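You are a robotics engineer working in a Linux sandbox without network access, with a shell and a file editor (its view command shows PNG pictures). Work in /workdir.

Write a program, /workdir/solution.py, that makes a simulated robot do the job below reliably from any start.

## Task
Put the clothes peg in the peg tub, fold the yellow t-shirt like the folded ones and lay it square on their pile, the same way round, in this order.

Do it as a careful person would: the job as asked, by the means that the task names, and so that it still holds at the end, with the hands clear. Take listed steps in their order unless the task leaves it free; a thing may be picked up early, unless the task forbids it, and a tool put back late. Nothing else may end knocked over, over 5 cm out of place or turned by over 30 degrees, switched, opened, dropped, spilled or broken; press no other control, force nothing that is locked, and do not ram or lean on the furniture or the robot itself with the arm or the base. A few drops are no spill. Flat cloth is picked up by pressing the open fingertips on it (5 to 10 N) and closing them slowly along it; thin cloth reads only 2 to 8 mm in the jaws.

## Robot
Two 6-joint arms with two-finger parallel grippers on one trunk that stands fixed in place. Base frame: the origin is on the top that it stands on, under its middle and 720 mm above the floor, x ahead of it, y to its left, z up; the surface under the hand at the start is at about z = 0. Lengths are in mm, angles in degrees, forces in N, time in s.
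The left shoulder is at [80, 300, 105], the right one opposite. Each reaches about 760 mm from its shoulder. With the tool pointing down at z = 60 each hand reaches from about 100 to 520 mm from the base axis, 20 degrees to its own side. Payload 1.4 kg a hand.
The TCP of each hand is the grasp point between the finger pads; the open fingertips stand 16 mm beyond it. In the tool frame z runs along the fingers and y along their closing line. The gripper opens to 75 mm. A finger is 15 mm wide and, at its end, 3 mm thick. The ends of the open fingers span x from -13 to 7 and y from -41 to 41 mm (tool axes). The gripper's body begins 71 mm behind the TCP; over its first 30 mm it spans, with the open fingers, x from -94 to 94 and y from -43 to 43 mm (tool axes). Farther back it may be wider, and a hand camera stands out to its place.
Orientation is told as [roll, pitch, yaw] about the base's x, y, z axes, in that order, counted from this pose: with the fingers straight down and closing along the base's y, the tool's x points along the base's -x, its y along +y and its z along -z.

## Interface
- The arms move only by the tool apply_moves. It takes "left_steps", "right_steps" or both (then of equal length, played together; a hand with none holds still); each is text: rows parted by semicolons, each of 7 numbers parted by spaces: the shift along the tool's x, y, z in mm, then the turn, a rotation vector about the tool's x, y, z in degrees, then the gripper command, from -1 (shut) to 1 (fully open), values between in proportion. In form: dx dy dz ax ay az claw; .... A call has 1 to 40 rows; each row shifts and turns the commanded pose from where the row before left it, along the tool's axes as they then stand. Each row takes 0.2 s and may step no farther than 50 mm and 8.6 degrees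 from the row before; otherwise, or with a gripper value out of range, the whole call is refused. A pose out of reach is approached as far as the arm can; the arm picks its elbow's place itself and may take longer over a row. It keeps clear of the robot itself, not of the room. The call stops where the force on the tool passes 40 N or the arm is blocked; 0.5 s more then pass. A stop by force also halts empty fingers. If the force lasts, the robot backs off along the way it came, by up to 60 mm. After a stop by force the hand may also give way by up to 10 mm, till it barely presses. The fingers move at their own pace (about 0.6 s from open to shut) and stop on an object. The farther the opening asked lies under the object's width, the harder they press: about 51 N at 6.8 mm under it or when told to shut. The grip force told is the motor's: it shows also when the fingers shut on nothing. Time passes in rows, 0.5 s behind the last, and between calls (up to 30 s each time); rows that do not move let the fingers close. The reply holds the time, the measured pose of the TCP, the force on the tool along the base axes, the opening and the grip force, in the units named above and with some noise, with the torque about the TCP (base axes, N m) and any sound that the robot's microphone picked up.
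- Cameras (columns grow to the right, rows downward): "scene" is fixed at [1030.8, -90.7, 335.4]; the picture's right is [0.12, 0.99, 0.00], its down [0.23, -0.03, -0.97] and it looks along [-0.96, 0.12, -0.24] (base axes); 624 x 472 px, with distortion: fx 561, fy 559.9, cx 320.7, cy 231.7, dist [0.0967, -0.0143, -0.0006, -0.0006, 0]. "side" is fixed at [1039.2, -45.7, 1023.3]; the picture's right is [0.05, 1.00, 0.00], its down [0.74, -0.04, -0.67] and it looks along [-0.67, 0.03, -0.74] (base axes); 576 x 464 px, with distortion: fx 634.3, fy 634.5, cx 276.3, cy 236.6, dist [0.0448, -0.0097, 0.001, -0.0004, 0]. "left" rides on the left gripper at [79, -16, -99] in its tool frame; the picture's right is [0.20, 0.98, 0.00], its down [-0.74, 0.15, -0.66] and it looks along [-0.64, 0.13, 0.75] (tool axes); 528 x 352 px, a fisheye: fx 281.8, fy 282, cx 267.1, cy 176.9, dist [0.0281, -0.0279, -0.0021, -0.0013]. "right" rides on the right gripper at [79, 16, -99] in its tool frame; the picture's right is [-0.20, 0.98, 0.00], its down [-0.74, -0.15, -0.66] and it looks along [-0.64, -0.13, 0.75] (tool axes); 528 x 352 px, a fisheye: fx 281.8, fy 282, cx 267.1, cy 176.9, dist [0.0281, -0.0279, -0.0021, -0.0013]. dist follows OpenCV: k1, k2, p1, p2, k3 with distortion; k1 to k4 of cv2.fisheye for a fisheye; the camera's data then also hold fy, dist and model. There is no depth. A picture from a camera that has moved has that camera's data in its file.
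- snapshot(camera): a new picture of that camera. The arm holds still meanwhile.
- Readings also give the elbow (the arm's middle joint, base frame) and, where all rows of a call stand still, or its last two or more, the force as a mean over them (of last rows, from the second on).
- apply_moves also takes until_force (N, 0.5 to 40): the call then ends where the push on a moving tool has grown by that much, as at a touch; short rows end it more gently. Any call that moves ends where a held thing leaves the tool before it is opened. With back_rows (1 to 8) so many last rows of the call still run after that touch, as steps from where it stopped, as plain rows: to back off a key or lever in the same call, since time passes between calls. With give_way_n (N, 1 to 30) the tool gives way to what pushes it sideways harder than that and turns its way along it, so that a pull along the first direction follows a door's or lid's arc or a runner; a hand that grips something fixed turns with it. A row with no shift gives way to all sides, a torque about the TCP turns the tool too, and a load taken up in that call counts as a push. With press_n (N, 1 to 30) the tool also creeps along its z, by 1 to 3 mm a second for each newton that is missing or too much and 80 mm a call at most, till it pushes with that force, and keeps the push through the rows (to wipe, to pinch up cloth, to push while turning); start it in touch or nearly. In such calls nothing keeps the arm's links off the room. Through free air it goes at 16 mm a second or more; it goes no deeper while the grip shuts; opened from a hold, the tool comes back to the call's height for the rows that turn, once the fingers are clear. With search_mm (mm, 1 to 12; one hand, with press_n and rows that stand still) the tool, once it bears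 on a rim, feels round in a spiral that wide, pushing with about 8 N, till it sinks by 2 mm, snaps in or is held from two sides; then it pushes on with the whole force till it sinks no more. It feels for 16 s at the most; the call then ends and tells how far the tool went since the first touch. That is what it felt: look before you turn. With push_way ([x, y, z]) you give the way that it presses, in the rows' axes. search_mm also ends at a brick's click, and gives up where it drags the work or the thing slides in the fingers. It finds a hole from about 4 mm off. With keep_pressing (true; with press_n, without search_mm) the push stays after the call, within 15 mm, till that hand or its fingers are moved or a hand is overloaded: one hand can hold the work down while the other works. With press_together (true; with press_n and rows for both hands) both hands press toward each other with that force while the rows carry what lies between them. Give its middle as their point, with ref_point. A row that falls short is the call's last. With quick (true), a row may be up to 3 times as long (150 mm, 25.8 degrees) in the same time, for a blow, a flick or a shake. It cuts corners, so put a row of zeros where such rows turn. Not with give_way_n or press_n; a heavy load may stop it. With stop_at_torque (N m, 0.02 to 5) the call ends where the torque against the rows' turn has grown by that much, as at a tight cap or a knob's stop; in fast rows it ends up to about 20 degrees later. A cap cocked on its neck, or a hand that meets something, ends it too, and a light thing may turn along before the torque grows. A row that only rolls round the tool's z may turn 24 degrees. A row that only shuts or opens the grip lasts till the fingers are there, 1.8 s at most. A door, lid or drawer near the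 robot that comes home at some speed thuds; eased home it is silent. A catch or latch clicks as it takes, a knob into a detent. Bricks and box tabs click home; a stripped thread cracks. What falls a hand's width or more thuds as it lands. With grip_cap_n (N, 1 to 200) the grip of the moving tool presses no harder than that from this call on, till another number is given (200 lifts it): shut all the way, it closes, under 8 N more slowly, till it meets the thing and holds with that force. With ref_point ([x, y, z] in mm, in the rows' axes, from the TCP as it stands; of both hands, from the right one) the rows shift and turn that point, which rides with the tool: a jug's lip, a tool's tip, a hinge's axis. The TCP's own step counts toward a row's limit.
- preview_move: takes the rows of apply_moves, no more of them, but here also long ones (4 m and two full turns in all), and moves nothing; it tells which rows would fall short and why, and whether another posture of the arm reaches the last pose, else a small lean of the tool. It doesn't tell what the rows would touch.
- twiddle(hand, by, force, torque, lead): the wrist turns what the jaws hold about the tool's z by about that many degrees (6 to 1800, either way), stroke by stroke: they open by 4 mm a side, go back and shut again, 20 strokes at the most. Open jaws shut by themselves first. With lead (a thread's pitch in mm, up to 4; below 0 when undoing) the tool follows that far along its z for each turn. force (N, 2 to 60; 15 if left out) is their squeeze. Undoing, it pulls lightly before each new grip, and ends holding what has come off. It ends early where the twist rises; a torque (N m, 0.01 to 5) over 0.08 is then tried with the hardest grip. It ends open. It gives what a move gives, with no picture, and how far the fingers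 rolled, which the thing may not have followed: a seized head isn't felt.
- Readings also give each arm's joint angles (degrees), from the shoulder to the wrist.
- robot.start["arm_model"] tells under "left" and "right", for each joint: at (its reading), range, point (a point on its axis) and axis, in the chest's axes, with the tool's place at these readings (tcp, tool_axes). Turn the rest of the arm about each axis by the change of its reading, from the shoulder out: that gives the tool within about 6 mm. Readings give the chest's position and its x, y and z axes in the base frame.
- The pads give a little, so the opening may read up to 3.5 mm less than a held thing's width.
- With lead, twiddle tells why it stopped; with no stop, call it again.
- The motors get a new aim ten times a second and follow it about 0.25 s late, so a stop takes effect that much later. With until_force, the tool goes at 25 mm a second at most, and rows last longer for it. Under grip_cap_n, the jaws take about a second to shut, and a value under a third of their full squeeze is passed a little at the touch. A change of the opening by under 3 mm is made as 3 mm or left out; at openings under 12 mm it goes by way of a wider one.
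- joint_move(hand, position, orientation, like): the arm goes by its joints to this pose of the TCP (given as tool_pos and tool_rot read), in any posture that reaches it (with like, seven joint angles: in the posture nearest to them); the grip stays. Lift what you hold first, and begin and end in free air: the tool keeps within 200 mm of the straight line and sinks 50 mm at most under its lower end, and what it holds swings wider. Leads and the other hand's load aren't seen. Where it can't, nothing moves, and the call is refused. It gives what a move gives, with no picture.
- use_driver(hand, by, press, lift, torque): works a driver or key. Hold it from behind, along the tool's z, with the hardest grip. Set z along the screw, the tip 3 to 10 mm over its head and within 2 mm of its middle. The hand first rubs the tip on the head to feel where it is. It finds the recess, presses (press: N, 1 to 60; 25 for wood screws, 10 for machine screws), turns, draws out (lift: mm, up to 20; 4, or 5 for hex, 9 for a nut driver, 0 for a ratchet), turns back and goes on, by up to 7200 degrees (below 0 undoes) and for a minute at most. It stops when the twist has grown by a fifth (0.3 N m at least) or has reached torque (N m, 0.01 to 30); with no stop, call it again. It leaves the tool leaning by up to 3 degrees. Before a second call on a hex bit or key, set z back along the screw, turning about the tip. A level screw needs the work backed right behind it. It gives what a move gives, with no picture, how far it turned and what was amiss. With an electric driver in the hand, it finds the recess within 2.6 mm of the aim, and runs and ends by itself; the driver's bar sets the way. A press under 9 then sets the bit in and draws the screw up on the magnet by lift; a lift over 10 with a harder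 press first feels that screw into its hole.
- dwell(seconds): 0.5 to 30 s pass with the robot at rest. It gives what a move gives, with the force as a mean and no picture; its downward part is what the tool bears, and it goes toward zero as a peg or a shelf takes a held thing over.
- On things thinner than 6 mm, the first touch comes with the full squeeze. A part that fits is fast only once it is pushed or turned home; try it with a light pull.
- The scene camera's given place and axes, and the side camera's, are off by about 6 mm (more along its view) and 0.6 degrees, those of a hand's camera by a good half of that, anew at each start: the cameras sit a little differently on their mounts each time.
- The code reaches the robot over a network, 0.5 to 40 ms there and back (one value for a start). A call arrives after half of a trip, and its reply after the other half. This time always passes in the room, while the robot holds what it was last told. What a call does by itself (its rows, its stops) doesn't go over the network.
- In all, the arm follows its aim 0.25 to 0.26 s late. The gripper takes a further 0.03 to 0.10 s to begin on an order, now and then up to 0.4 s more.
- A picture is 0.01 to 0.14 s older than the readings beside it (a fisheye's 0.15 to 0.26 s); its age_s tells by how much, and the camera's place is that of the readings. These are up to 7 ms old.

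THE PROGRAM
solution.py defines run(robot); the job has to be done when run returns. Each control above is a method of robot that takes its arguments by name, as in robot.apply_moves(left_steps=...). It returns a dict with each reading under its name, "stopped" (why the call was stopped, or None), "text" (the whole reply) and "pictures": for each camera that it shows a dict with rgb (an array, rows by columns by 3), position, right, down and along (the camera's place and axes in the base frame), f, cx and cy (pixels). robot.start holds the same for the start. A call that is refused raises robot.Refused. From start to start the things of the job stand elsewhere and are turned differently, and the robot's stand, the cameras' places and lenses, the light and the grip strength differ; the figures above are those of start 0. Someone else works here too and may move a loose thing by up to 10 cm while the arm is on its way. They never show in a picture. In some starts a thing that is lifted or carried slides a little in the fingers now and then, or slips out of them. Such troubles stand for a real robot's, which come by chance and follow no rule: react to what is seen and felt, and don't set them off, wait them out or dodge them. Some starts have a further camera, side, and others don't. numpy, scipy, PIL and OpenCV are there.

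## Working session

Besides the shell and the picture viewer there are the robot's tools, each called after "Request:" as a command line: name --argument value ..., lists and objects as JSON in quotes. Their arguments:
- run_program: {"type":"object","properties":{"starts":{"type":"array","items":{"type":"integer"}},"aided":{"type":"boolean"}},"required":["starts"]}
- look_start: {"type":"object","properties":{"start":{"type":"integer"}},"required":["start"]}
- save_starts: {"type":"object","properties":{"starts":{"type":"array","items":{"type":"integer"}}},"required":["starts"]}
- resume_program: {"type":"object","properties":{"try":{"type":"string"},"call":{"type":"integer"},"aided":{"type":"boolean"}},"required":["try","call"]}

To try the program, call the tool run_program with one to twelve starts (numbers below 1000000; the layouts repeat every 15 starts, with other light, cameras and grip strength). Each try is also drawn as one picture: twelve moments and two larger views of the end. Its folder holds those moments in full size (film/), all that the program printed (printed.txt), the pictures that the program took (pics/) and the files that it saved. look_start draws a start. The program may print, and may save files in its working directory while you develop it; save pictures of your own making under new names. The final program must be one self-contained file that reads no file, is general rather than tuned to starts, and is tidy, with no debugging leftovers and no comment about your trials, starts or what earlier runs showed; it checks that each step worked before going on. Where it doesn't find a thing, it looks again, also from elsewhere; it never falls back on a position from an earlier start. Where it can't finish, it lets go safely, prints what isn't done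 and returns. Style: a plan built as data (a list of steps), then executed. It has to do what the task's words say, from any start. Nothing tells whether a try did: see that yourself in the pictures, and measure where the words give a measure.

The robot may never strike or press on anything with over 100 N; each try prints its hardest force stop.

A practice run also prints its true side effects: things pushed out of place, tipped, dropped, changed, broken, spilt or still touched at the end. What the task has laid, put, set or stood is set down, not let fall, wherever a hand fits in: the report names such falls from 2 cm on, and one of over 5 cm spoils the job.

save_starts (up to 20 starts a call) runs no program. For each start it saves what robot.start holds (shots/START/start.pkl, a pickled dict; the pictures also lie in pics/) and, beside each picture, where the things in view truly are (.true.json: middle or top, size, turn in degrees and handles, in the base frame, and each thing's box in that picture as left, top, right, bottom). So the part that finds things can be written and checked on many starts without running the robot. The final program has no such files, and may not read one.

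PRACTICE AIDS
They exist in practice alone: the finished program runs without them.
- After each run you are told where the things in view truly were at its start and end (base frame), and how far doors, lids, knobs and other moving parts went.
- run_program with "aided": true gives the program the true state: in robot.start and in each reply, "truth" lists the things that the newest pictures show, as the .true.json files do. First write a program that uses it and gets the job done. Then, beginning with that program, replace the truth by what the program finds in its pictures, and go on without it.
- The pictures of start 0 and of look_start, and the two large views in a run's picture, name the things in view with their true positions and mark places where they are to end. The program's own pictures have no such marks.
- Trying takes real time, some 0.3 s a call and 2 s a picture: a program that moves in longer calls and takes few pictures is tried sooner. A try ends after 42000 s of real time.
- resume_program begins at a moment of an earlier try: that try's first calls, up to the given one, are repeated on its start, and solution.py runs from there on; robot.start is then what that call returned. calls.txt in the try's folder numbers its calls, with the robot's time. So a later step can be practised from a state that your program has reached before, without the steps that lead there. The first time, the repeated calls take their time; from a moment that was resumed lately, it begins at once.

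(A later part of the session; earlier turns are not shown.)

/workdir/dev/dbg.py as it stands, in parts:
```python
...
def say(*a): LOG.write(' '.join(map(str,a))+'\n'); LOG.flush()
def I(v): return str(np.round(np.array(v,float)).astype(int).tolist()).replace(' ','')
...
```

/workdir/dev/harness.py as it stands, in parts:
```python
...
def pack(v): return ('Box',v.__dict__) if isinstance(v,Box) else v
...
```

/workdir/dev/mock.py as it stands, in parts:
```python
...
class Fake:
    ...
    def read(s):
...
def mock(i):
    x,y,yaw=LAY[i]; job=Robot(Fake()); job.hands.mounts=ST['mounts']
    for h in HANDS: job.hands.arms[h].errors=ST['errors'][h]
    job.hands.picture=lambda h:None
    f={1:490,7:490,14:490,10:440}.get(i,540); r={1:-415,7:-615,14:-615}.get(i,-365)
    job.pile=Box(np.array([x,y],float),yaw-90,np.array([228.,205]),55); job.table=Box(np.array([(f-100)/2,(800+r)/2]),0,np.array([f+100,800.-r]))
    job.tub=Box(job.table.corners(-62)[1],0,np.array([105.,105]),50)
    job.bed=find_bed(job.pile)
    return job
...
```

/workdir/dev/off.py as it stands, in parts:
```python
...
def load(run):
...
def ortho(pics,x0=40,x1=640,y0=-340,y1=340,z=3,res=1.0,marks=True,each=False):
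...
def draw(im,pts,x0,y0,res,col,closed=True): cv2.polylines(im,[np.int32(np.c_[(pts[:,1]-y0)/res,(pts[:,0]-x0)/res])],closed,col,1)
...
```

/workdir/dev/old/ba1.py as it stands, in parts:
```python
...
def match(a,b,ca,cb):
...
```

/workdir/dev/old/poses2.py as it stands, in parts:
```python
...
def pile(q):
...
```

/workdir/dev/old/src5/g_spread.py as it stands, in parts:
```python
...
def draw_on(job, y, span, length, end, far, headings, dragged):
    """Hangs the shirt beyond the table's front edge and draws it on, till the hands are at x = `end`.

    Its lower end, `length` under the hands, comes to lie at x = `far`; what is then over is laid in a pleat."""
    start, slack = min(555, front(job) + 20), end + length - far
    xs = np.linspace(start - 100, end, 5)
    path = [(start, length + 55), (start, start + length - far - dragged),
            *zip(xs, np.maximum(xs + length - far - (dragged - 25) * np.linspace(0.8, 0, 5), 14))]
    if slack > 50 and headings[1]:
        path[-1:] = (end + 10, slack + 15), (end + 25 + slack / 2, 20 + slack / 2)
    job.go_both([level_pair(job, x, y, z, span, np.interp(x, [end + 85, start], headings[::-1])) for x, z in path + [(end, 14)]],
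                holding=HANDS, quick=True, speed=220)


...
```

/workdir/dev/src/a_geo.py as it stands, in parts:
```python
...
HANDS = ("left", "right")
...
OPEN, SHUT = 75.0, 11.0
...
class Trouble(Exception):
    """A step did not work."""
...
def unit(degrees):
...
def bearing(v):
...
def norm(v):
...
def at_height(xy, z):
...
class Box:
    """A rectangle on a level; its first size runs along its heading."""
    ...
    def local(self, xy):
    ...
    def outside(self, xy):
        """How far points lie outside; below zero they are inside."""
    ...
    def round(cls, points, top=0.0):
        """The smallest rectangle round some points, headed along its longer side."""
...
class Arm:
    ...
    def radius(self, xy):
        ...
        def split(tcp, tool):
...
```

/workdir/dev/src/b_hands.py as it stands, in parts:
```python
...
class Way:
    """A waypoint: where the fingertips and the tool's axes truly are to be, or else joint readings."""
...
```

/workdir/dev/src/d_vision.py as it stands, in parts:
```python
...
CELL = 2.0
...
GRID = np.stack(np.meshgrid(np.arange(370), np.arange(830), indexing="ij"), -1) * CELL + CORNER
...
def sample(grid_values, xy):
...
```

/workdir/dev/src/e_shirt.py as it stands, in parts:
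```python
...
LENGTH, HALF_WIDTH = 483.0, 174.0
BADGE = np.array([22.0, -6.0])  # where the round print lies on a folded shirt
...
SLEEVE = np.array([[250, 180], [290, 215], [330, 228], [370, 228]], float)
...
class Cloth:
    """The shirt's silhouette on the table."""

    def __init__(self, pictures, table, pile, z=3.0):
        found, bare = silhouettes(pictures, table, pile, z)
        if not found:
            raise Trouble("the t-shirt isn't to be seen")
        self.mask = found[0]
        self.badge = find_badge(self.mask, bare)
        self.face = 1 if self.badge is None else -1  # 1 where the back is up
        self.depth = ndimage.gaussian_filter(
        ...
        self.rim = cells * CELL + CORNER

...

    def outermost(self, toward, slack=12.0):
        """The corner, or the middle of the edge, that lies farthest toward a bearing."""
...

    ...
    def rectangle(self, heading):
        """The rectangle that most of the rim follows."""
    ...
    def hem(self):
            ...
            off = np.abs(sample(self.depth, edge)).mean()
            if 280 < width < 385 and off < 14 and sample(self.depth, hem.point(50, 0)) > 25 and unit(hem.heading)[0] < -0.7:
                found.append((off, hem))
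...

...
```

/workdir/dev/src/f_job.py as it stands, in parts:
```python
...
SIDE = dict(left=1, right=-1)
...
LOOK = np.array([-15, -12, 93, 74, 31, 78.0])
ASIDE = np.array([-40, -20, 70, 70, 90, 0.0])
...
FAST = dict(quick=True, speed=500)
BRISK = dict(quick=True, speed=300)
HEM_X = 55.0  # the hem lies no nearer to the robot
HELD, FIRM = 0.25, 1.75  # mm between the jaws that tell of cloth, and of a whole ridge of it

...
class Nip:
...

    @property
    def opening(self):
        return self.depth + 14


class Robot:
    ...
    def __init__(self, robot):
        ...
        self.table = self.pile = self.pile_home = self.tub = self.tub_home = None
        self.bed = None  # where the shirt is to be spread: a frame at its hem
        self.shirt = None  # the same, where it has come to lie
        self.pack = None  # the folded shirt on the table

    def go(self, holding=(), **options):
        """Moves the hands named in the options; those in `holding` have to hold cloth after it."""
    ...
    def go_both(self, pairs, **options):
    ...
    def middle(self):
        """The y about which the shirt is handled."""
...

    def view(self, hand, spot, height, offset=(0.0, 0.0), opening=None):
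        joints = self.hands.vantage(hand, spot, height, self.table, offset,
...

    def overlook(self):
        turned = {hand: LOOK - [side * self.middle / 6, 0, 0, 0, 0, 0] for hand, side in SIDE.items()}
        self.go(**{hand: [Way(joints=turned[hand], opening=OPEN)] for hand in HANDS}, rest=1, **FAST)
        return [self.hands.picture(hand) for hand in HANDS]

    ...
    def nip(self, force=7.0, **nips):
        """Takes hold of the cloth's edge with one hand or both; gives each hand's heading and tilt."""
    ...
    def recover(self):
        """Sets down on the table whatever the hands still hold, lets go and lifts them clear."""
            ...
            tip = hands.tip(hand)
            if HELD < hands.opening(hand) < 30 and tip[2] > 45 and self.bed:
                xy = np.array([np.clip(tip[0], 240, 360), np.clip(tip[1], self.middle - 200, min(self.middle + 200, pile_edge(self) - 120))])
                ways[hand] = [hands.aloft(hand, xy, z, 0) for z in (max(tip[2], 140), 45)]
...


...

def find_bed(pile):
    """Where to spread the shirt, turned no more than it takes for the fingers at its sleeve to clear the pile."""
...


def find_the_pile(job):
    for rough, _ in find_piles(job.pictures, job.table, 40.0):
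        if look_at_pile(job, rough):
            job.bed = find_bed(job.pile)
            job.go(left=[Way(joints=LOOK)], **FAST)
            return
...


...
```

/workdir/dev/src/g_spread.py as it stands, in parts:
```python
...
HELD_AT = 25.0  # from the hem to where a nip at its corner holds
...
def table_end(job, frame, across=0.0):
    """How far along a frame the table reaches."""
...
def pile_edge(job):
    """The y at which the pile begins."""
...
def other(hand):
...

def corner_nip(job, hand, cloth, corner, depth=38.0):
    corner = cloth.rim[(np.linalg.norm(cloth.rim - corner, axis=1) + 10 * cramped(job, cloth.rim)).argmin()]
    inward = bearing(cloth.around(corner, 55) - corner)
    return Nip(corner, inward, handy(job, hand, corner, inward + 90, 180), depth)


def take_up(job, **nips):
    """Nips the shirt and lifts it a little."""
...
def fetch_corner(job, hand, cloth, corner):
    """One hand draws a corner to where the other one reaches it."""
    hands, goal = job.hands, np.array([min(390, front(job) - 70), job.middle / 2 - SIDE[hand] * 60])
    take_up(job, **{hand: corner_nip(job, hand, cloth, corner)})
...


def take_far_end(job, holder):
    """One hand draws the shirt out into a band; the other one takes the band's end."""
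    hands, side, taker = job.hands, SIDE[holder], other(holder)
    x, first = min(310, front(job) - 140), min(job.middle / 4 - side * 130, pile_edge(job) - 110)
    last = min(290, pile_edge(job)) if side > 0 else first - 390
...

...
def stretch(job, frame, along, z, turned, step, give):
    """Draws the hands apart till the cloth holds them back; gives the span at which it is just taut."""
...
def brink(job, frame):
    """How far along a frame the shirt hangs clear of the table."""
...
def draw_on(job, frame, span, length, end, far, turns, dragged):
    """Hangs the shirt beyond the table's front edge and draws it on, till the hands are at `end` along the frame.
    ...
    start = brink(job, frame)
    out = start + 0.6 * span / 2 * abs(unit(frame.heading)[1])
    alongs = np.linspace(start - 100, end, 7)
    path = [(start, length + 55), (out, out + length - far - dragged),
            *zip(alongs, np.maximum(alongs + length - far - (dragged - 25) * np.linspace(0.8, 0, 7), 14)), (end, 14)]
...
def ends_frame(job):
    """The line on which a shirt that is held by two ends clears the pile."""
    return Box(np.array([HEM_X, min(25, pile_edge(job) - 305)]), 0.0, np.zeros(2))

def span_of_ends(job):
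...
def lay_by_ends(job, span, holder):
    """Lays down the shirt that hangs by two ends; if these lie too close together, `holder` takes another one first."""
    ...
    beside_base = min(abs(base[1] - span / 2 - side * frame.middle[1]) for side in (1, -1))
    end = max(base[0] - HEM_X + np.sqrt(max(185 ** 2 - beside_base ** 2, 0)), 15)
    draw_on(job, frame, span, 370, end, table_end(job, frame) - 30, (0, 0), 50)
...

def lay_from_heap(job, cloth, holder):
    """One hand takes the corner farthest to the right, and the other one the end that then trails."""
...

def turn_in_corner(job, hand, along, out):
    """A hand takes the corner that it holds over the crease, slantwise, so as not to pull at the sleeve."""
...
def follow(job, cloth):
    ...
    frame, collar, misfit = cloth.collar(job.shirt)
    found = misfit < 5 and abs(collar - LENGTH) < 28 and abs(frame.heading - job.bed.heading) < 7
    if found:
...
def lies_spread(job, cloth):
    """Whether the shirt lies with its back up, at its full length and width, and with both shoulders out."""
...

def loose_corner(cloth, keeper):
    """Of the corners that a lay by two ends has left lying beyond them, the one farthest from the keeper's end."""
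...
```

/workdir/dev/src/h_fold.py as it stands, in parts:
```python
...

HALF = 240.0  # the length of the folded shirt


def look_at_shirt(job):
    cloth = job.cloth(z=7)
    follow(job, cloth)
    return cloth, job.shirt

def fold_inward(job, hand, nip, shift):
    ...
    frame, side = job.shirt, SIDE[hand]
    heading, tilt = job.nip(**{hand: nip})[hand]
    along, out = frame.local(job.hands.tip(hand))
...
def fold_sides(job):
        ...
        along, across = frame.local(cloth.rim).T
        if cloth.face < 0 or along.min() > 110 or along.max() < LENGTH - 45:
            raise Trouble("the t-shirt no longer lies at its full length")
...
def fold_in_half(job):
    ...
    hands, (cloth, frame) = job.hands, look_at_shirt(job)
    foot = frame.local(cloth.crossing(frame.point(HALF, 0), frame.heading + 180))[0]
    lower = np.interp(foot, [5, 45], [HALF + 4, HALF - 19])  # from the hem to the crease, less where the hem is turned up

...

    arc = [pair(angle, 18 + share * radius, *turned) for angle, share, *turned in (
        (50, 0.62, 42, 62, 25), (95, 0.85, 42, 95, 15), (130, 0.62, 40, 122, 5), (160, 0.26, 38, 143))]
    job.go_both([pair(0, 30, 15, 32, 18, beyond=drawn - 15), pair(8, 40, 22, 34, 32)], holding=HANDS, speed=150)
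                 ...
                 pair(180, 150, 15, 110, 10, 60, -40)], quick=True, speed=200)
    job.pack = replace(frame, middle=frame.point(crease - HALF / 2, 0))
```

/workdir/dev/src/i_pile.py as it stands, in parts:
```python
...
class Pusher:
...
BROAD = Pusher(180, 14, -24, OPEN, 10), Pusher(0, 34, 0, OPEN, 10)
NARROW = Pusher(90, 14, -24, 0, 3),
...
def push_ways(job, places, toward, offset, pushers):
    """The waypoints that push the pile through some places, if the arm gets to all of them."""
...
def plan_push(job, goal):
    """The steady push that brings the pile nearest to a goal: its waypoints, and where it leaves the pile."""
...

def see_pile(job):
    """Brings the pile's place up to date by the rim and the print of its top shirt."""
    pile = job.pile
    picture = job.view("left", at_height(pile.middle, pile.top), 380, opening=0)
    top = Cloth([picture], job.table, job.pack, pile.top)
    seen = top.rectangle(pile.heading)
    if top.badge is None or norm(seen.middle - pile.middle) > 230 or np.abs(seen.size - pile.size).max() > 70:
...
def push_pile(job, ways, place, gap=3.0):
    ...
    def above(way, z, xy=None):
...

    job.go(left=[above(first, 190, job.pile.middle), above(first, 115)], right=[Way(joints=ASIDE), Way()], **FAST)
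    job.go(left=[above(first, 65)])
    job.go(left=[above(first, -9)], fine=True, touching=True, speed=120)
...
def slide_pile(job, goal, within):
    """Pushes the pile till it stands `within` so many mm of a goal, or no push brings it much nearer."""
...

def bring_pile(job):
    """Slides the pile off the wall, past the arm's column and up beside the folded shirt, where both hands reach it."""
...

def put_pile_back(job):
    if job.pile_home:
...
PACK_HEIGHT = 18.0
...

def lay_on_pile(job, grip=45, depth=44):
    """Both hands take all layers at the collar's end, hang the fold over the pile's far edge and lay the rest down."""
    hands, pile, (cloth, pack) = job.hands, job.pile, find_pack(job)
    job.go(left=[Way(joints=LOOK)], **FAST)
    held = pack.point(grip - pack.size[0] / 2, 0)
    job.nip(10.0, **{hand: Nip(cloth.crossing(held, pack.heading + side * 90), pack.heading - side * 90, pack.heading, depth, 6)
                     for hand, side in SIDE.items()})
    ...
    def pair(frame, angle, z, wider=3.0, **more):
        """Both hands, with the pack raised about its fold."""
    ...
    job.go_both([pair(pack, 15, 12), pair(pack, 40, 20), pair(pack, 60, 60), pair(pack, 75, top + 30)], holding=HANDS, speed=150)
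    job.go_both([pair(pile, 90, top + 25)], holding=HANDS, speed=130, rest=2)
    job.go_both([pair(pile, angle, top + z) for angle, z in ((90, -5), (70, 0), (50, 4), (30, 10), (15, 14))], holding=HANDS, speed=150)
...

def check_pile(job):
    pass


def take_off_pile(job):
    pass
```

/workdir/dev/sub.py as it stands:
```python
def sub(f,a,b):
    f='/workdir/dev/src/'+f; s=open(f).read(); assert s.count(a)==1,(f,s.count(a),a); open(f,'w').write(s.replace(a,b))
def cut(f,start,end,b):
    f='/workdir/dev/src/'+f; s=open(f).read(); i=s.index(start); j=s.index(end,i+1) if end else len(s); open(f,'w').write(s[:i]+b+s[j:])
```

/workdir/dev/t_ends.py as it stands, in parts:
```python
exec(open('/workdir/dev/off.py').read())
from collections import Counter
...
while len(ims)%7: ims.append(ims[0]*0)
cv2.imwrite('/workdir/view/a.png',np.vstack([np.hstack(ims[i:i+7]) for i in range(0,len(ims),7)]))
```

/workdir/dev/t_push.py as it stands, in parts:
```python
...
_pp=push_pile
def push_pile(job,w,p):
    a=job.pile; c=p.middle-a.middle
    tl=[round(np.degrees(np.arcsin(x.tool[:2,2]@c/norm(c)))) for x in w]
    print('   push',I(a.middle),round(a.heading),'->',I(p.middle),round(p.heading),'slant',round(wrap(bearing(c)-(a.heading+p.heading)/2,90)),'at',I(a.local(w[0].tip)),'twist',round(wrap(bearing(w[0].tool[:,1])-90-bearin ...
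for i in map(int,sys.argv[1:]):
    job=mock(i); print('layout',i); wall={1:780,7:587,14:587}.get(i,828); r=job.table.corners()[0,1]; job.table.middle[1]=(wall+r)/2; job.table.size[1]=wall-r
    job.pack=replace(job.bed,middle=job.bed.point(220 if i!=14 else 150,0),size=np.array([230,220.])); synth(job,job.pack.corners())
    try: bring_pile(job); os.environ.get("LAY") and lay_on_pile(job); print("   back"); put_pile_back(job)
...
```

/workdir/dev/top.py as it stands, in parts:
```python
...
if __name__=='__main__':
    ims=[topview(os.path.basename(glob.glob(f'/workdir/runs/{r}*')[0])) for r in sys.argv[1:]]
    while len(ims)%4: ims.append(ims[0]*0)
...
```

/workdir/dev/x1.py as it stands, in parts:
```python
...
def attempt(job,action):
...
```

```bash
cd /workdir; cat > /tmp/e1.py <<'EOF'
exec(open('/workdir/dev/sub.py').read())
f='e_shirt.py'
sub(f,'''    def __init__(self, pictures, table, pile, z=3.0):''','''    def __init__(self, pictures, table, pile, z=3.0, near=None):''')
sub(f,"self.mask = found[0]\n","self.mask = found[0] if near is None else min(found, key=lambda patch: norm(GRID[patch].mean(0) - near))\n")
sub(f,'''    def outermost(self''','''    def filling(self, xy, radius):
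        """The share of a disc that the cloth covers."""
        return (np.linalg.norm(GRID[self.mask] - xy, axis=1) < radius).sum() * CELL ** 2 / (np.pi * radius ** 2)

    def outermost(self''')
sub(f,"unit(hem.heading)[0] < -0.7","unit(hem.heading)[0] < -0.9")
f='f_job.py'
sub(f,'''        self.pack = None  # the folded shirt on the table
''','''        self.slack = 0.0  # how much of its length lies in loose waves at the hem
        self.pack = None  # the folded shirt on the table
        self.under = 0.0  # the length of its lower half
        self.badge = BADGE  # where the print lies on top of the pile
''')
cut(f,"def find_bed","def find_the_pile",'')
sub(f,"            job.bed = find_bed(job.pile)\n","")
sub(f,"self.bed = None  # where the shirt is to be spread: a frame at its hem\n        self.shirt = None  # the same, where it has come to lie","self.shirt = None  # the spread shirt: a frame at its hem")
cut(f,"    @property\n    def middle","    def view",'')
sub(f,'''        turned = {hand: LOOK - [side * self.middle / 6, 0, 0, 0, 0, 0] for hand, side in SIDE.items()}
        self.go(**{hand: [Way(joints=turned[hand], opening=OPEN)] for hand in HANDS}, rest=1, **FAST)''','''        self.go(**{hand: [Way(joints=LOOK, opening=OPEN)] for hand in HANDS}, rest=1, **FAST)''')
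sub(f,"tip[2] > 45 and self.bed:","tip[2] > 45 and self.pile:")
sub(f,"np.clip(tip[1], self.middle - 200, min(self.middle + 200, pile_edge(self) - 120))","np.clip(tip[1], -200, min(200, pile_edge(self) - 120))")
sub(f,"HEM_X = 55.0  # the hem lies no nearer to the robot\n","BED = Box(np.array([55.0, 0.0]), 0.0, np.zeros(2))  # where the shirt is spread: a frame at its hem\n")
f='g_spread.py'
sub(f,'''def corner_nip(job, hand, cloth, corner, depth=38.0):''','''def corner_nip(job, hand, cloth, corner, depth=38.0, thick=3.0):''')
sub(f,"inward + 90, 180), depth)","inward + 90, 180), depth, thick)")
sub(f,"job.middle / 2 - SIDE[hand] * 60","-SIDE[hand] * 60")
sub(f,"job.middle / 4 - side * 130","-side * 130")
sub(f,"Box(np.array([HEM_X, min(25, pile_edge(job) - 305)]), 0.0, np.zeros(2))","replace(BED, middle=BED.point(0, min(25, pile_edge(job) - 305)))")
sub(f,"base[0] - HEM_X +","base[0] - BED.middle[0] +")
sub(f,'''    out = start + 0.6 * span / 2 * abs(unit(frame.heading)[1])
''','')
sub(f,"(out, out + length - far - dragged)","(start, start + length - far - dragged)")
cut(f,"def lay_from_heap","def turn_in_corner",'''def lay_from_heap(job, cloth, holder, misses):
    """One hand takes a corner on the right, another one after each miss; the other hand takes the end that then trails."""
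    corner = cloth.outermost(-90 + (0, -40, 40)[misses % 3], 1)
    if job.hands.arms[holder].radius(corner) > 540:
        cloth, corner = fetch_corner(job, other(holder), cloth, corner)
    job.go(**{other(holder): [Way(joints=ASIDE)]}, **FAST)
    take_up(job, **{holder: corner_nip(job, holder, cloth, corner, *((38, 3), (52, 12))[misses % 2])})
    take_far_end(job, holder)
    return lay_by_ends(job, span_of_ends(job), holder)


def take_corners(job, cloth, corners):
    corners = sorted(corners, key=lambda xy: -xy[1])
    take_up(job, **{hand: corner_nip(job, hand, cloth, corner, 34) for hand, corner in zip(HANDS, corners)})


def lay_by_corners(job):
    """Lays down the shirt that hangs by two corners; their span tells whether they are the hem's."""
    span = span_of_ends(job)
    return lay_by_hem(job) if 285 < span < 365 else lay_by_ends(job, span, "left")


def lay_by_hem(job):
    """Lays down the shirt that hangs by its hem, with the collar away from the robot, and folds the corners in.

    What the table is too short for comes to lie in waves at the hem."""
    hands, length = job.hands, LENGTH + 10 - HELD_AT
    span = stretch(job, BED, brink(job, BED), length + 50, 95, 15, 15)
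    if span > 360:
        return lay_by_ends(job, span_of_ends(job), "left")
    job.slack = max(length - 10 - table_end(job, BED), 0)
    draw_on(job, BED, span, length, 15, 15 + length - job.slack, (95, 150), 110)
    held_at = HELD_AT + job.slack
    job.shirt = replace(BED, middle=(hands.tip("left") + hands.tip("right"))[:2] / 2 - [held_at, 0])
    for hand in HANDS:
        turn_in_corner(job, hand, held_at, span / 2)
    return "hem"


''')
sub(f,"found = misfit < 5 and abs(collar - LENGTH) < 28 and abs(frame.heading - job.bed.heading) < 7","found = misfit < 5 and -38 < collar - LENGTH < 28 + job.slack and abs(frame.heading) < 8.5")
cut(f,"def loose_corner",None,'''def partners(cloth):
    """After a lay by two ends: one of them and a loose corner, which most likely are both the hem's or both the sleeves'.

    A free corner of the hem shows as a point with a straight edge to the nearer end. A free sleeve
    is slim and lies far from the other one, which makes the fuller end."""
    ends = [cloth.outermost(toward, 1) for toward in (-100, 100)]
    line = replace(BED, middle=np.mean(ends, 0), heading=bearing(ends[1] - ends[0]) - 90)
    tips = [tip for tip in cloth.tips() if line.local(tip)[0] > 55 and min(norm(tip - end) for end in ends) > 90]
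    if not tips:
        return None
    point = max(tips, key=lambda tip: line.local(tip)[0])
    near, far = sorted(ends, key=lambda end: norm(end - point))
    crooked = np.abs(sample(cloth.depth, np.linspace(point, 0.3 * point + 0.7 * near, 15))).mean()
    if 230 < norm(near - point) < min(340, norm(far - point) - 40) and crooked < 24 and cloth.filling(point, 100) < 0.31:
        return point, near

    def like_sleeves(pair):
        tip, end = pair
        return norm(tip - end) + 0.7 * line.local(tip)[0] + 800 * cloth.filling(end, 110) - 700 * cloth.filling(tip, 100)

    return max(product(tips, ends), key=like_sleeves)


def next_lay(job, cloth, laid, misses):
    """Takes the shirt up in the way that suits how it lies, and lays it down; tells by what it was held."""
    hem = cloth.hem()
    if hem and misses < 2:
        take_corners(job, cloth, hem.point(0, np.array([-0.5, 0.5]) * hem.size[1]))
        return lay_by_hem(job)
    shoulders = [cloth.outermost(toward, 1) for toward in (70, -70)]
    corners = partners(cloth) if laid == "ends" else shoulders if laid == "hem" and cloth.face > 0 else None
    if corners and misses < 2:
        take_corners(job, cloth, corners)
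        return lay_by_corners(job)
    return lay_from_heap(job, cloth, "left" if laid == "hem" and not misses else "right", misses)


def spread_shirt(job):
    """A lay by two ends frees the hem; a lay by the hem spreads the rest."""
    laid, misses, before, job.pack = None, 0, None, None
    for _ in range(14):
        cloth = job.cloth()
        if misses and (cloth.mask ^ before).sum() > 0.25 * before.sum():
            laid = None
        if laid == "hem" and lies_spread(job, cloth):
            return
        try:
            laid, misses = next_lay(job, cloth, laid, misses), 0
        except Trouble as trouble:
            print(f"The t-shirt is taken up anew: {trouble}.")
            misses, before = misses + 1, cloth.mask
            job.recover()
    raise Trouble("the t-shirt doesn't lie spread out")
''')
f='h_fold.py'
sub(f,'''    heading, tilt = job.nip(**{hand: nip})[hand]''','''    job.go(**{other(hand): [Way(joints=ASIDE)]}, **FAST)
    heading, tilt = job.nip(**{hand: nip})[hand]''')
sub(f,"along.min() > 110 or","along.min() > 90 + job.slack or")
sub(f,'''frame.heading + 180))[0]
''','''frame.heading + 180))[0] - job.slack
''')
sub(f,'''    job.pack = replace(frame, middle=frame.point(crease - HALF / 2, 0))''','''    job.pack, job.under = replace(frame, middle=frame.point(crease - HALF / 2, 0)), lower - max(foot, 0)''')
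sub(f,'''    arc = [pair(angle, 18 + share * radius, *turned) for angle, share, *turned in (
        (50, 0.62, 42, 62, 25), (95, 0.85, 42, 95, 15), (130, 0.62, 40, 122, 5), (160, 0.26, 38, 143))]''','''    arc = [pair(angle, 18 + share * radius, *turned) for angle, share, *turned in ARC]''')
sub(f,'''HALF = 240.0  # the length of the folded shirt
''','''HALF = 240.0  # the length of the folded shirt
# The shoulders' way over the crease: the angle, the height as a share of the radius, and the tools' lean, roll and tilt.
ARC = (50, 0.62, 42, 62, 25), (95, 0.85, 42, 95, 15), (130, 0.62, 40, 122, 5), (160, 0.26, 38, 143, 0)
''')
f='i_pile.py'
sub(f,"top = Cloth([picture], job.table, job.pack, pile.top)","top = Cloth([picture], job.table, job.pack, pile.top, pile.middle)")
sub(f,"        see_pile(job)\n\n\ndef push_pile","        return see_pile(job)\n    return top\n\n\ndef push_pile")
cut(f,"def bring_pile","def put_pile_back",'''def make_way(job):
    """Slides the pile toward the wall, where it would leave the fingers too little room at the spread shirt's sleeve."""
    if job.pile.outside(BED.point(*SLEEVE.T)).min() < 40:
        job.pile_home = job.pile_home or job.pile
        slide_pile(job, replace(job.pile, middle=np.array([315.0, 392.0]), heading=0.0), 18)


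def bring_pile(job):
    """Slides the pile off the wall, past the arm's column and up beside the folded shirt, where both hands reach it."""
    see_pile(job)
    job.pile_home = job.pile_home or job.pile
    goal = replace(job.pile, middle=np.array([305, max(job.pack.middle[1] + 275, 240)]), heading=-15.0)
    if job.pile.middle[1] > goal.middle[1] + 80 and not push_ways(job, [job.pile], 270, 0, BROAD):
        places = [replace(job.pile, middle=job.pile.point(0, across)) for across in np.r_[0:-101:-25]]
        ways = push_ways(job, places, 270, 0, NARROW)
        if ways:
            push_pile(job, ways, places[-1])
    y = job.pile.middle[1]
    if y > 400 and job.pile.point(0, 300 - y)[0] < 230:
        push_pile(job, *plan_push(job, replace(job.pile, middle=np.array([315, y - 30]), heading=-5.0)))
    slide_pile(job, goal, 40)


''')
sub(f,"def lay_on_pile(job, grip=45, depth=44):","def lay_on_pile(job, depth=44):")
sub(f,"held = pack.point(grip - pack.size[0] / 2, 0)","held = pack.point(pack.size[0] / 2 - np.clip(job.under - 15, 150, pack.size[0] - 45), 0)")
EOF
python3 /tmp/e1.py; grep -n 'job.bed\|self.bed\|job.middle\|HEM_X\|find_bed' dev/src/*.py dev/*.py | cut -c1-110 | grep -v '^dev/t_\|^dev/x[0-9a-z]*\.py' | head; sed -i 's/    job.bed=find_bed(job.pile)/    job.bed=BED/' dev/mock.py
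cat > dev/x2.py <<'EOF'
SNAP=('lay_on_pile',)
def print(*a): say('P:',*[str(x)[:130] for x in a])
def slabs(): return ' '.join(f"{I(THINGS[k]['centre'][:2])}{THINGS[k]['yaw']-90:.0f}" for k in sorted(THINGS) if k.startswith('folded'))
_pp=push_pile
def push_pile(job,w,p,*g):
    a=job.pile; say('PUSH',I(a.middle),round(a.heading),'->',I(p.middle),round(p.heading)); _pp(job,w,p,*g)
_sp=see_pile
def see_pile(job):
    try: return _sp(job)
    finally: p=job.pile; say('SEEN',I(p.middle),round(p.heading),'true',slabs())
_fp=find_pack
def find_pack(job):
    c,p=_fp(job); o=p.outside(c.rim); t=THINGS['yellow t-shirt']
    if sys._getframe(1).f_code.co_name!='lay_on_pile':
        say('pack',I(p.middle),round(p.heading),I(p.size),'out',I([o.min(),o.max()]),'badge',c.badge is not None and I(p.local(c.badge)),'under',round(job.under),'own',I(p.local(np.array(t['own_corners']))),'top',t['top_z'])
    return c,p
def peek(job): find_pack(job)
def look(job):
    spot=at_height(job.pile.middle,job.pile.top)
    job.view('left',spot,400,opening=0)
    s=THINGS['folded yellow t-shirt2']; f=Box(np.array(s['centre'][:2]),s['yaw']-90,np.array([244,215.])); t=THINGS['yellow t-shirt']
    say('ONPILE',I(f.local(np.array(t['corners']))),'neck',I(f.local(np.array(t['neck']))),'own',I(f.local(np.array(t['own_corners']))),'top',t['top_z'],'slab',I(job.pile.local(f.middle)),round(f.heading-job.pile.heading))
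EOF
cat > dev/x4.py <<'EOF'
ARC = (50, 0.3, 42, 62, 25), (95, 0.36, 42, 95, 15), (130, 0.33, 40, 122, 5), (160, 0.2, 38, 143, 0)
EOF
python3 dev/mk.py x2.py,x4.py "fold_in_half peek bring_pile lay_on_pile look" 056_start166 fold_sides; python3 dev/lint.py;  LAY=1 ANG=25 timeout 300 python3 dev/t_push.py 1 2>&1 | cut -c1-130 | tail; sed -n 100,104p runs/056_start166/log.txt | cut -c1-100
```

```text
dev/mock.py:47:    job.bed=find_bed(job.pile)
resume 056_start166 call 130
undefined set()
unused {'make_way', 'run', 'put_pile_back', 'CL', 'cKDTree'}
unused methods ['on_level']
layout 1
Traceback (most recent call last):
  File "/workdir/dev/t_push.py", line 12, in <module>
    try: bring_pile(job); os.environ.get("LAY") and lay_on_pile(job); print("   back"); put_pile_back(job)
         ~~~~~~~~~~^^^^^
  File "<string>", line 1728, in bring_pile
  File "<string>", line 1698, in slide_pile
TypeError: push_pile() takes 3 positional arguments but 4 were given
[126 1278s 168+2.5] fold_inward |r [332,-30,23]e[1,-1,0] h17 t21 lv-21 F[1,2,1] op1.8
[127 1306s 170+2.0] fold_inward |r [314,23,78]e[0,-2,-3] h15 t18 lv-15 F[-2,-7,-4] op13.9
[128 1311s 172+2.0] overlook |l [345,186,329] h98 t61 lv-32 F[0,-1,0] op75.0 |r [342,-186,330] h-96 
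neck -1.2deg 481 sd3.8 1 w [-117,109] foot 48
== fold_in_half
```

```bash
cd /workdir; sed -i 's/def push_pile(job,w,p):/def push_pile(job,w,p,*g):/; s/_pp(job,w,p)/_pp(job,w,p,*g)/; s/    try: bring_pile(job);/    job.under=200\n    try: make_way(job); print("   bring"); bring_pile(job);/; s/220 if i!=14 else 150/220/' dev/t_push.py; LAY=1 ANG=25 timeout 400 python3 dev/t_push.py 1 7 14 2>&1 | cut -c1-130 | tail -30
```

```text
layout 1
   bring
   push [256, 515] 25 -> [312, 272] -15 slant 8 at [6, 152] twist -180 tilt -4 18 16
   lay_on_pile right way0 [395, 161, 273] shift 0 turn 42
   lay_on_pile right way0 [395, 161, 243] shift 0 turn 36
   lay_on_pile right way1 [334, 177, 237] shift 0 turn 28
   back
   push [312, 272] -15 -> [256, 515] 25 slant 8 at [35, -135] twist 180 tilt 16 18 18
layout 7
   push [285, 341] -25 -> [308, 396] -5 slant -8 at [30, -135] twist 180 tilt 18 18 17
   bring
   push [308, 396] -5 -> [300, 296] -5 slant 0 at [0, 157] twist 90 tilt -14 18 18
   lay_on_pile right way0 [400, 202, 273] shift 0 turn 46
   lay_on_pile right way0 [400, 202, 243] shift 0 turn 42
   lay_on_pile right way1 [337, 207, 237] shift 0 turn 30
   back
   push [300, 296] -5 -> [304, 341] -21 slant 8 at [-33, -134] twist -180 tilt 18 18 17
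layout 14
   push [323, 239] 4 -> [318, 389] 0 slant 0 at [-4, -134] twist -180 tilt 18 18 18
   bring
   push [318, 389] 0 -> [318, 289] 0 slant 0 at [0, 154] twist 90 tilt -12 18 18
   lay_on_pile right way0 [426, 203, 273] shift 0 turn 46
   lay_on_pile right way0 [426, 203, 243] shift 0 turn 42
   lay_on_pile right way1 [363, 203, 237] shift 0 turn 30
   back
   push [318, 289] 0 -> [319, 244] 4 slant 0 at [-12, 138] twist 180 tilt 10 18 18
```

Request:
resume_program --try "056_start166" --call 130 --aided true

```text
start 166: the program ran to its end; ended at 238 s after 45 calls; force stops 0; side effects: st pile was pushed out of place; picture: runs/061_start166/film.png
truly, at the start (base frame, mm): clothes peg middle [396.0, -100.0, 9.0], turned 107.0 degrees; tub top [283.0, -115.0, 4.0], turned -83.0 degrees; yellow t-shirt middle [275.0, 207.0, 26.0], its own corners (two of the hem, then the upper outer ends) [[329.0, 232.0, 6.0], [304.0, 184.0, 2.0], [264.0, 240.0, 1.0], [281.0, 61.0, 7.0]], the middle of its top edge [236.0, 167.0, 2.0], 20% lying open; peg tub middle [283.0, -115.0, 25.0], turned -83.0 degrees; folded yellow t-shirt middle [253.0, 509.0, 31.0], turned 116.0 degrees; folded yellow t-shirt middle [256.0, 515.0, 52.0], turned 115.0 degrees; folded yellow t-shirt middle [255.0, 517.0, 10.0], turned 113.0 degrees; chute plate middle [425.0, -585.0, 35.0], turned 90.0 degrees; coin plate middle [365.0, -585.0, 38.0], turned 90.0 degrees; price sign middle [313.0, -585.0, 48.0], turned 90.0 degrees; parts block middle [333.0, -585.0, 24.0], turned 90.0 degrees; centre rod middle [260.0, -585.0, 70.0], turned 90.0 degrees; dosing wheel middle [163.0, -585.0, 21.0], turned 90.0 degrees; coin box middle [342.0, -711.0, 51.0], turned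 105.0 degrees
truly, at the end (base frame, mm): clothes peg middle [434.0, -351.0, 13.0], turned 2.0 degrees; tub top [433.0, -351.0, 4.0], turned -90.0 degrees; yellow t-shirt middle [306.0, 292.0, 80.0], its own corners (two of the hem, then the upper outer ends) [[236.0, 270.0, 64.0], [260.0, 370.0, 66.0], [337.0, 365.0, 67.0], [330.0, 289.0, 87.0]], the middle of its top edge [191.0, 317.0, 64.0], 28% lying open; folded yellow t-shirt middle [304.0, 291.0, 52.0], turned 78.0 degrees; folded yellow t-shirt middle [299.0, 295.0, 31.0], turned 79.0 degrees; folded yellow t-shirt middle [304.0, 298.0, 10.0], turned 77.0 degrees
```

```bash
cd /workdir; cut -c1-200 runs/061_start166/log.txt | grep -v 'push_pile\| view\| nip' | tail -32; cat > dev/lastv.py <<'EOF'
# lastv.py RUN... : pack on the table (first look), pack on the pile (last look), fixed camera's pictures
exec(open('/workdir/dev/off.py').read())
import re
rows=[]
for r in sys.argv[1:]:
    d=glob.glob(f'/workdir/runs/{r}*')[0]; P=load(os.path.basename(d)); L=open(d+'/log.txt').read().split('\n'); ims=[]
    for i,l in enumerate(L):
        if l.startswith(('pack ','ONPILE')):
            call=int(re.match(r'\[(\d+)',L[i-1])[1]); p=min(P,key=lambda p:abs(p.call-call-1)); on=l[0]=='O'
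            s=p.truth['folded yellow t-shirt2'] if on else p.truth['yellow t-shirt']; m=s['centre']; X=[m[0]-170,m[0]+170,m[1]-170,m[1]+170]
            im=ortho([p],*X,res=1.25,z=80 if on else 18)[:270,:270].copy()
            if on: draw(im,Box(np.array(m[:2]),s['yaw']-90,np.array([244,215.])).corners(),X[0],X[2],1.25,(0,0,255))
            cv2.putText(im,r,(5,18),0,.5,(255,255,255),1); ims.append(im)
    if os.environ.get('SIDE'):
        for f in sorted(glob.glob(d+'/pics/*_side.png') or glob.glob(d+'/pics/*_scene.png'))[-int(os.environ['SIDE']):]:
            im=cv2.imread(f); h,w=im.shape[:2]; ims.append(cv2.resize(im[int(h*.12):int(h*.12)+330,w-370:w-40],(270,270)))
    rows+=ims
while len(rows)%5: rows.append(rows[0]*0)
cv2.imwrite('/workdir/view/a.png',np.vstack([np.hstack(rows[i:i+5]) for i in range(0,len(rows),5)]))
EOF
cd dev; SIDE=5 python3 lastv.py 061
```

```text
[138 545s 181+2.5] fold_in_half |l [602,59,42]e[1,0,2] h-41 t38 lv2 F[-10,3,-2] op2.7 |r [594,-85,41]e[-4,1,1] h38 t38 lv-2 F[-12,-4,-3] op3.5
[139 579s 185+4.0] fold_in_half |l [177,69,25]e[1,1,1] h-147 t36 lv31 F[1,1,4] op2.8 |r [176,-77,24]e[2,-1,0] h144 t36 lv-31 F[1,-2,2] op3.4
[140 613s 192+6.8] fold_in_half |l [217,129,151]e[0,1,1] h-112 t18 lv15 F[-2,4,-6] op21.8 |r [211,-137,148]e[-2,0,-2] h109 t18 lv-14 F[-4,-3,-5] op22.4
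== peek
[141 614s 194+1.7] find_pack |r [274,-466,380] h-39 t59 lv-1 F[-3,-2,-6] op22.4
pack [265,-6] -7 [221,229] out [-18,13] badge [15,-7] under 149 own [[-39,-38],[-69,64],[42,43],[8,3]] top 50.0
== bring_pile
SEEN [256,513] 23 true [255,517]23 [253,509]26 [256,515]25
PUSH [256,513] 23 -> [305,268] -17
SEEN [306,289] -13 true [304,298]-13 [299,295]-11 [304,291]-12
== lay_on_pile
[153 638s 212+0.9] find_pack |r [271,-470,385] h-40 t60 lv-0 F[0,1,-1] op22.4
[156 642s 217+2.9] lay_on_pile |l [343,186,324] h98 t62 lv-31 F[3,4,4] op0.0
[162 710s 225+2.8] lay_on_pile |l [336,72,237]e[-4,2,0] h-9 t25 lv-5 F[-4,5,-7] op6.9 |r [320,-84,235]e[-1,2,-1] h-5 t24 lv5 F[1,1,0] op7.0
[164 750s 228+3.4] lay_on_pile |l [423,348,238]e[-1,0,2] h-13 t25 lv-0 F[-1,-1,-1] op6.9 |r [388,192,232]e[-1,-2,-4] h-8 t52 lv36 F[-3,-7,-6] op6.9
[166 779s 231+2.6] lay_on_pile |l [289,383,118]e[0,3,4] h-15 t20 lv-19 F[-2,-1,0] op6.9 |r [254,228,116]e[1,2,2] h-10 t25 lv24 F[-3,-5,-2] op6.9
[168 793s 232+1.0] lay_on_pile |l [287,383,74]e[2,2,-1] h-14 t20 lv-20 F[-3,-2,1] op6.9 |r [251,226,79]e[1,0,4] h-13 t20 lv20 F[4,11,5] op6.9
[170 814s 234+2.3] lay_on_pile |l [294,415,157]e[-1,-5,-4] h-17 t15 lv-8 F[0,0,-2] op38.4 |r [238,184,156]e[-3,-3,-5] h-14 t21 lv21 F[-5,-9,-6] op38.4
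== look
FAILED Traceback (most recent call last):
  File "solution.py", line 1930, in play
    say('==',f.__name__); f(job); save_state(job,f.__name__)
                          ~^^^^^
  File "solution.py", line 1953, in look
    job.view('left',spot,400,opening=0)
    ~~~~~~~~^^^^^^^^^^^^^^^^^^^^^^^^^^^
    self.go(**{hand: [Way(joints=joints, opening=opening)]}, rest=1, **FAST)
    ~~~~~~~^^^^^^^^^^^^^^^^^^^^^^^^^^^^^^^^^^^^^^^^^^^^^^^^^^^^^^^^^^^^^^^^^
  File "solution.py", line 980, in go
    raise Trouble(f"a move was cut short ({self.hands.reading['stopped'] or 'out of reach'})")
<run_path>.Trouble: a move was cut short (out of reach)
```

View /workdir/view/a.png

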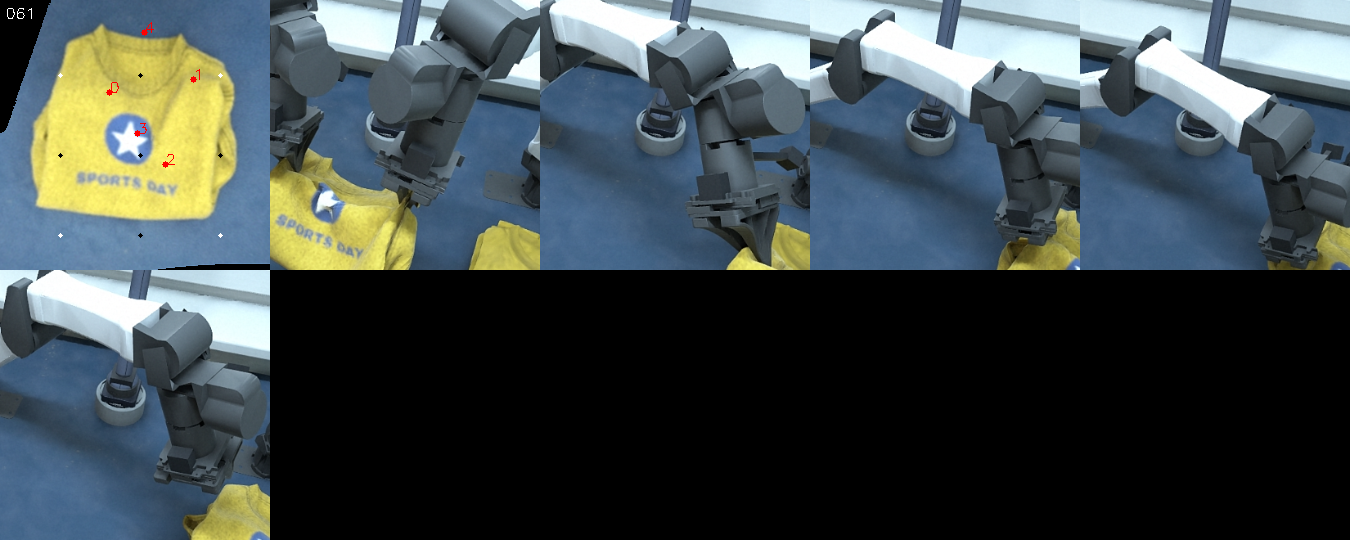

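```bash
cd /workdir; ls runs/061_start166/film | tail -5; grep -h -m1 'view.*out of reach' runs/061_start166/log.txt | cut -c1-200; python3 -c "
import cv2,glob
im=cv2.imread('runs/061_start166/film.png'); h,w=im.shape[:2]; print(im.shape); cv2.imwrite('view/a.png',cv2.resize(im[int(h*.58):],None,fx=1200/w,fy=1200/w,interpolation=cv2.INTER_AREA))"
```

```text
07_128s.png
08_156s.png
09_185s.png
10_207s.png
11_238s.png
[175 817s 238+3.8] view left hand out of reach, approached as far as the arm can: row 1 (row 1: the arm would meet the other arm; short by 46.0 mm and 20.0 degrees) |l [345,300,256] h-105 t23 lv20 F[0
(1000, 1280, 3)
```

View /workdir/view/a.png

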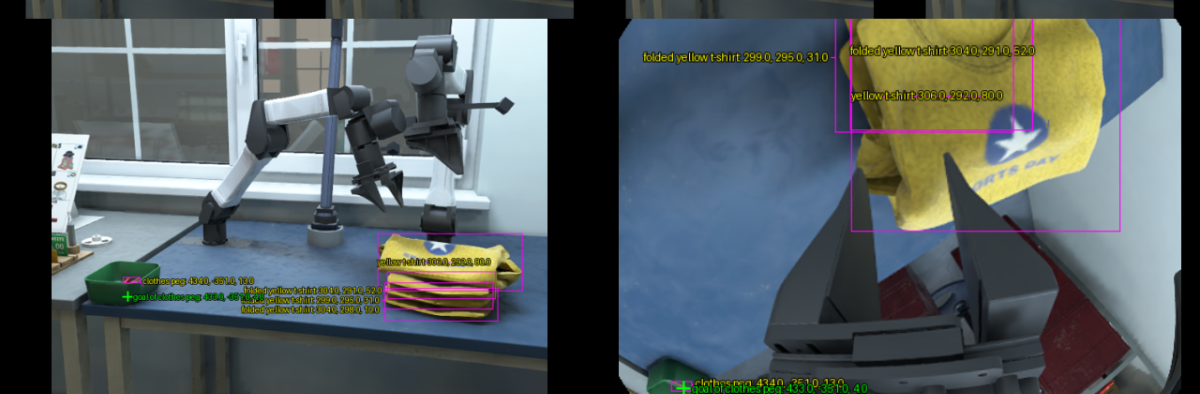

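```bash
cd /workdir; cat > /tmp/e1.py <<'EOF'
exec(open('/workdir/dev/sub.py').read())
f='h_fold.py'
cut(f,"ARC = (50","\n\n\ndef look_at_shirt","ARC = (50, 0.3, 42, 62, 25), (95, 0.36, 42, 95, 15), (130, 0.33, 40, 122, 5), (160, 0.2, 38, 143, 0)")
sub(f,"# The shoulders' way over the crease: the angle, the height as a share of the radius, and the tools' lean, roll and tilt.","# The shoulders' way over the crease, so low that the sleeves can't swing out:\n# the angle, the height as a share of the radius, and the tools' lean, roll and tilt.")
f='i_pile.py'
sub(f,'''    pile = job.pile
    picture = job.view("left", at_height(pile.middle, pile.top), 380, opening=0)
    top = Cloth([picture], job.table, job.pack, pile.top, pile.middle)
''','''    pile, top = job.pile, top_of_pile(job)
''')
sub(f,"def see_pile(job):",'''def top_of_pile(job):
    job.go(right=[Way(joints=ASIDE)], **FAST)
    picture = job.view("left", at_height(job.pile.middle, job.pile.top), 380, opening=0)
    return Cloth([picture], job.table, job.pack, job.pile.top, job.pile.middle)


def see_pile(job):''')
sub(f,"        return see_pile(job)\n    return top\n","        see_pile(job)\n")
sub(f,", right=[Way(joints=ASIDE), Way()], **FAST)\n    job.go(left=[above(first, 65)])",", right=[Way(joints=ASIDE), Way()], **FAST)\n    job.go(left=[above(first, 65)])")
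cut(f,"def check_pile",None,'''def check_pile(job):
    """The shirt has to lie within the pile's edges, square, and with its print where it was before the lay."""
    pile = job.pile = replace(job.pile, top=job.pile.top + PACK_HEIGHT)
    top = top_of_pile(job)
    if top.badge is None or np.any(np.abs(pile.local(top.badge) - job.print_at) > 22):
        raise Trouble("the t-shirt doesn't lie in the middle of the pile")
    job.badge = pile.local(top.badge)
    if pile.outside(top.rim).max() > 45:
        raise Trouble("the t-shirt hangs over the pile's edge")


def take_off_pile(job):
    pass
''')
sub(f,'''    job.go_both([pair(pile, 90, top + 25)], holding''','''    job.pack = None
    job.go_both([pair(pile, 90, top + 25)], holding''')
sub(f,'''    job.go(left=[Way(joints=LOOK)], **FAST)
    held =''','''    job.go(left=[Way(joints=LOOK)], **FAST)
    job.print_at = BADGE if cloth.badge is None else pack.local(cloth.badge)
    held =''')
f='f_job.py'
sub(f,"        self.badge = BADGE  # where the print lies on top of the pile\n","        self.badge = self.print_at = BADGE  # where the print lies on top of the pile, and on the folded shirt\n")
EOF
python3 /tmp/e1.py; python3 - <<'EOF'
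s=open('/workdir/dev/x2.py').read()
i=s.index('def look(job)')
s=s[:i]+'''_tp=top_of_pile
def top_of_pile(job):
    c=_tp(job); p=job.pile; o=p.local(c.rim); r=c.rectangle(p.heading)
    info=('rim',I(o.min(0)),I(o.max(0)),'out',round(p.outside(c.rim).max()),'rect',I(p.local(r.middle)),round(r.heading-p.heading),I(r.size),'badge',c.badge is not None and I(p.local(c.badge)))
    if sys._getframe(1).f_code.co_name=='check_pile':
        s=THINGS['folded yellow t-shirt2']; f=Box(np.array(s['centre'][:2]),s['yaw']-90,np.array([244,215.])); t=THINGS['yellow t-shirt']
        say('ONPILE',*info,'was',I(job.print_at),'|true',I(f.local(np.array(t['corners']))),'neck',I(f.local(np.array(t['neck']))),'top',t['top_z'],'slab',I(job.pile.local(f.middle)),round(f.heading-job.pile.heading))
    else: say('TOP',*info)
    return c
def checked(job): attempt(job,check_pile)
'''
open('/workdir/dev/x2.py','w').write(s)
EOF
python3 dev/mk.py x2.py "lay_on_pile checked put_pile_back" 061_start166 bring_pile; python3 dev/lint.py
```

```text
resume 061_start166 call 152
undefined set()
unused {'cKDTree', 'make_way', 'peek', 'run', 'bring_pile', 'CL'}
unused methods ['on_level']
```

Request:
resume_program --try "061_start166" --call 152 --aided true

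```text
start 166: the program ran to its end; ended at 264 s after 41 calls; force stops 0; side effects: none; picture: runs/062_start166/film.png
truly, at the start (base frame, mm): clothes peg middle [396.0, -100.0, 9.0], turned 107.0 degrees; tub top [283.0, -115.0, 4.0], turned -83.0 degrees; yellow t-shirt middle [275.0, 207.0, 26.0], its own corners (two of the hem, then the upper outer ends) [[329.0, 232.0, 6.0], [304.0, 184.0, 2.0], [264.0, 240.0, 1.0], [281.0, 61.0, 7.0]], the middle of its top edge [236.0, 167.0, 2.0], 20% lying open; peg tub middle [283.0, -115.0, 25.0], turned -83.0 degrees; folded yellow t-shirt middle [253.0, 509.0, 31.0], turned 116.0 degrees; folded yellow t-shirt middle [256.0, 515.0, 52.0], turned 115.0 degrees; folded yellow t-shirt middle [255.0, 517.0, 10.0], turned 113.0 degrees; chute plate middle [425.0, -585.0, 35.0], turned 90.0 degrees; coin plate middle [365.0, -585.0, 38.0], turned 90.0 degrees; price sign middle [313.0, -585.0, 48.0], turned 90.0 degrees; parts block middle [333.0, -585.0, 24.0], turned 90.0 degrees; centre rod middle [260.0, -585.0, 70.0], turned 90.0 degrees; dosing wheel middle [163.0, -585.0, 21.0], turned 90.0 degrees; coin box middle [342.0, -711.0, 51.0], turned 105.0 degrees
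truly, at the end (base frame, mm): clothes peg middle [434.0, -351.0, 13.0], turned 2.0 degrees; tub top [433.0, -351.0, 4.0], turned -90.0 degrees; yellow t-shirt middle [249.0, 523.0, 79.0], its own corners (two of the hem, then the upper outer ends) [[204.0, 460.0, 64.0], [164.0, 561.0, 66.0], [230.0, 599.0, 73.0], [255.0, 534.0, 85.0]], the middle of its top edge [142.0, 469.0, 64.0], 28% lying open; folded yellow t-shirt middle [250.0, 518.0, 52.0], turned 114.0 degrees; folded yellow t-shirt middle [247.0, 512.0, 31.0], turned 115.0 degrees; folded yellow t-shirt middle [248.0, 518.0, 10.0], turned 113.0 degrees; centre rod middle [260.0, -585.0, 70.0], turned 90.0 degrees; price sign middle [313.0, -585.0, 48.0], turned 90.0 degrees; coin plate middle [365.0, -585.0, 38.0], turned 90.0 degrees; parts block middle [333.0, -585.0, 24.0], turned 90.0 degrees; chute plate middle [425.0, -585.0, 35.0], turned 90.0 degrees; dosing wheel middle [163.0, -585.0, 21.0], turned 90.0 degrees; peg tub middle [433.0, -351.0, 25.0], turned -90.0 degrees; coin box middle [342.0, -711.0, 51.0], turned 105.0 degrees
```

```bash
cd /workdir; grep -E '^(TOP|ONPILE|SEEN|PUSH|P:|FAILED)' runs/062_start166/log.txt | cut -c1-260; cd dev; python3 - <<'EOF'
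exec(open('/workdir/dev/off.py').read())
P=load('062_start166'); ims=[]
for p in P:
    s=p.truth['folded yellow t-shirt2']; on=p.truth['yellow t-shirt']['centre'][2]>50; m=(s if on else p.truth['yellow t-shirt'])['centre']; X=[m[0]-190,m[0]+190,m[1]-190,m[1]+190]
    im=ortho([p],*X,res=1,z=80 if on else 18)[:378,:378].copy()
    if on: draw(im,Box(np.array(m[:2]),s['yaw']-90,np.array([244,215.])).corners(),X[0],X[2],1,(0,0,255))
    ims.append(im)
cv2.imwrite('/workdir/view/a.png',np.hstack([ims[0],ims[1],ims[-1]]))
EOF
```

```text
ONPILE rim [-126,-131] [111,148] out 40 rect [-3,6] -2 [219,235] badge [1,-6] was [15,-7] |true [[-104,-102],[88,-110],[81,115],[-86,103]] neck [-118,-2] top 119.0 slab [-2,1] 1
TOP rim [-126,-132] [110,147] out 39 rect [-5,5] -2 [218,234] badge [0,-7]
SEEN [305,289] -16 true [304,298]-13 [299,295]-11 [304,291]-12
PUSH [305,289] -16 -> [255,518] 24
TOP rim [-97,-142] [144,131] out 34 rect [29,-4] -9 [217,234] badge [35,-16]
SEEN [291,524] 15 true [287,522]19 [285,518]21 [289,525]20
PUSH [291,524] 15 -> [248,512] 23
TOP rim [-123,-129] [113,138] out 30 rect [0,8] -4 [218,233] badge [5,-3]
SEEN [251,517] 19 true [248,518]23 [247,512]25 [250,518]24
```

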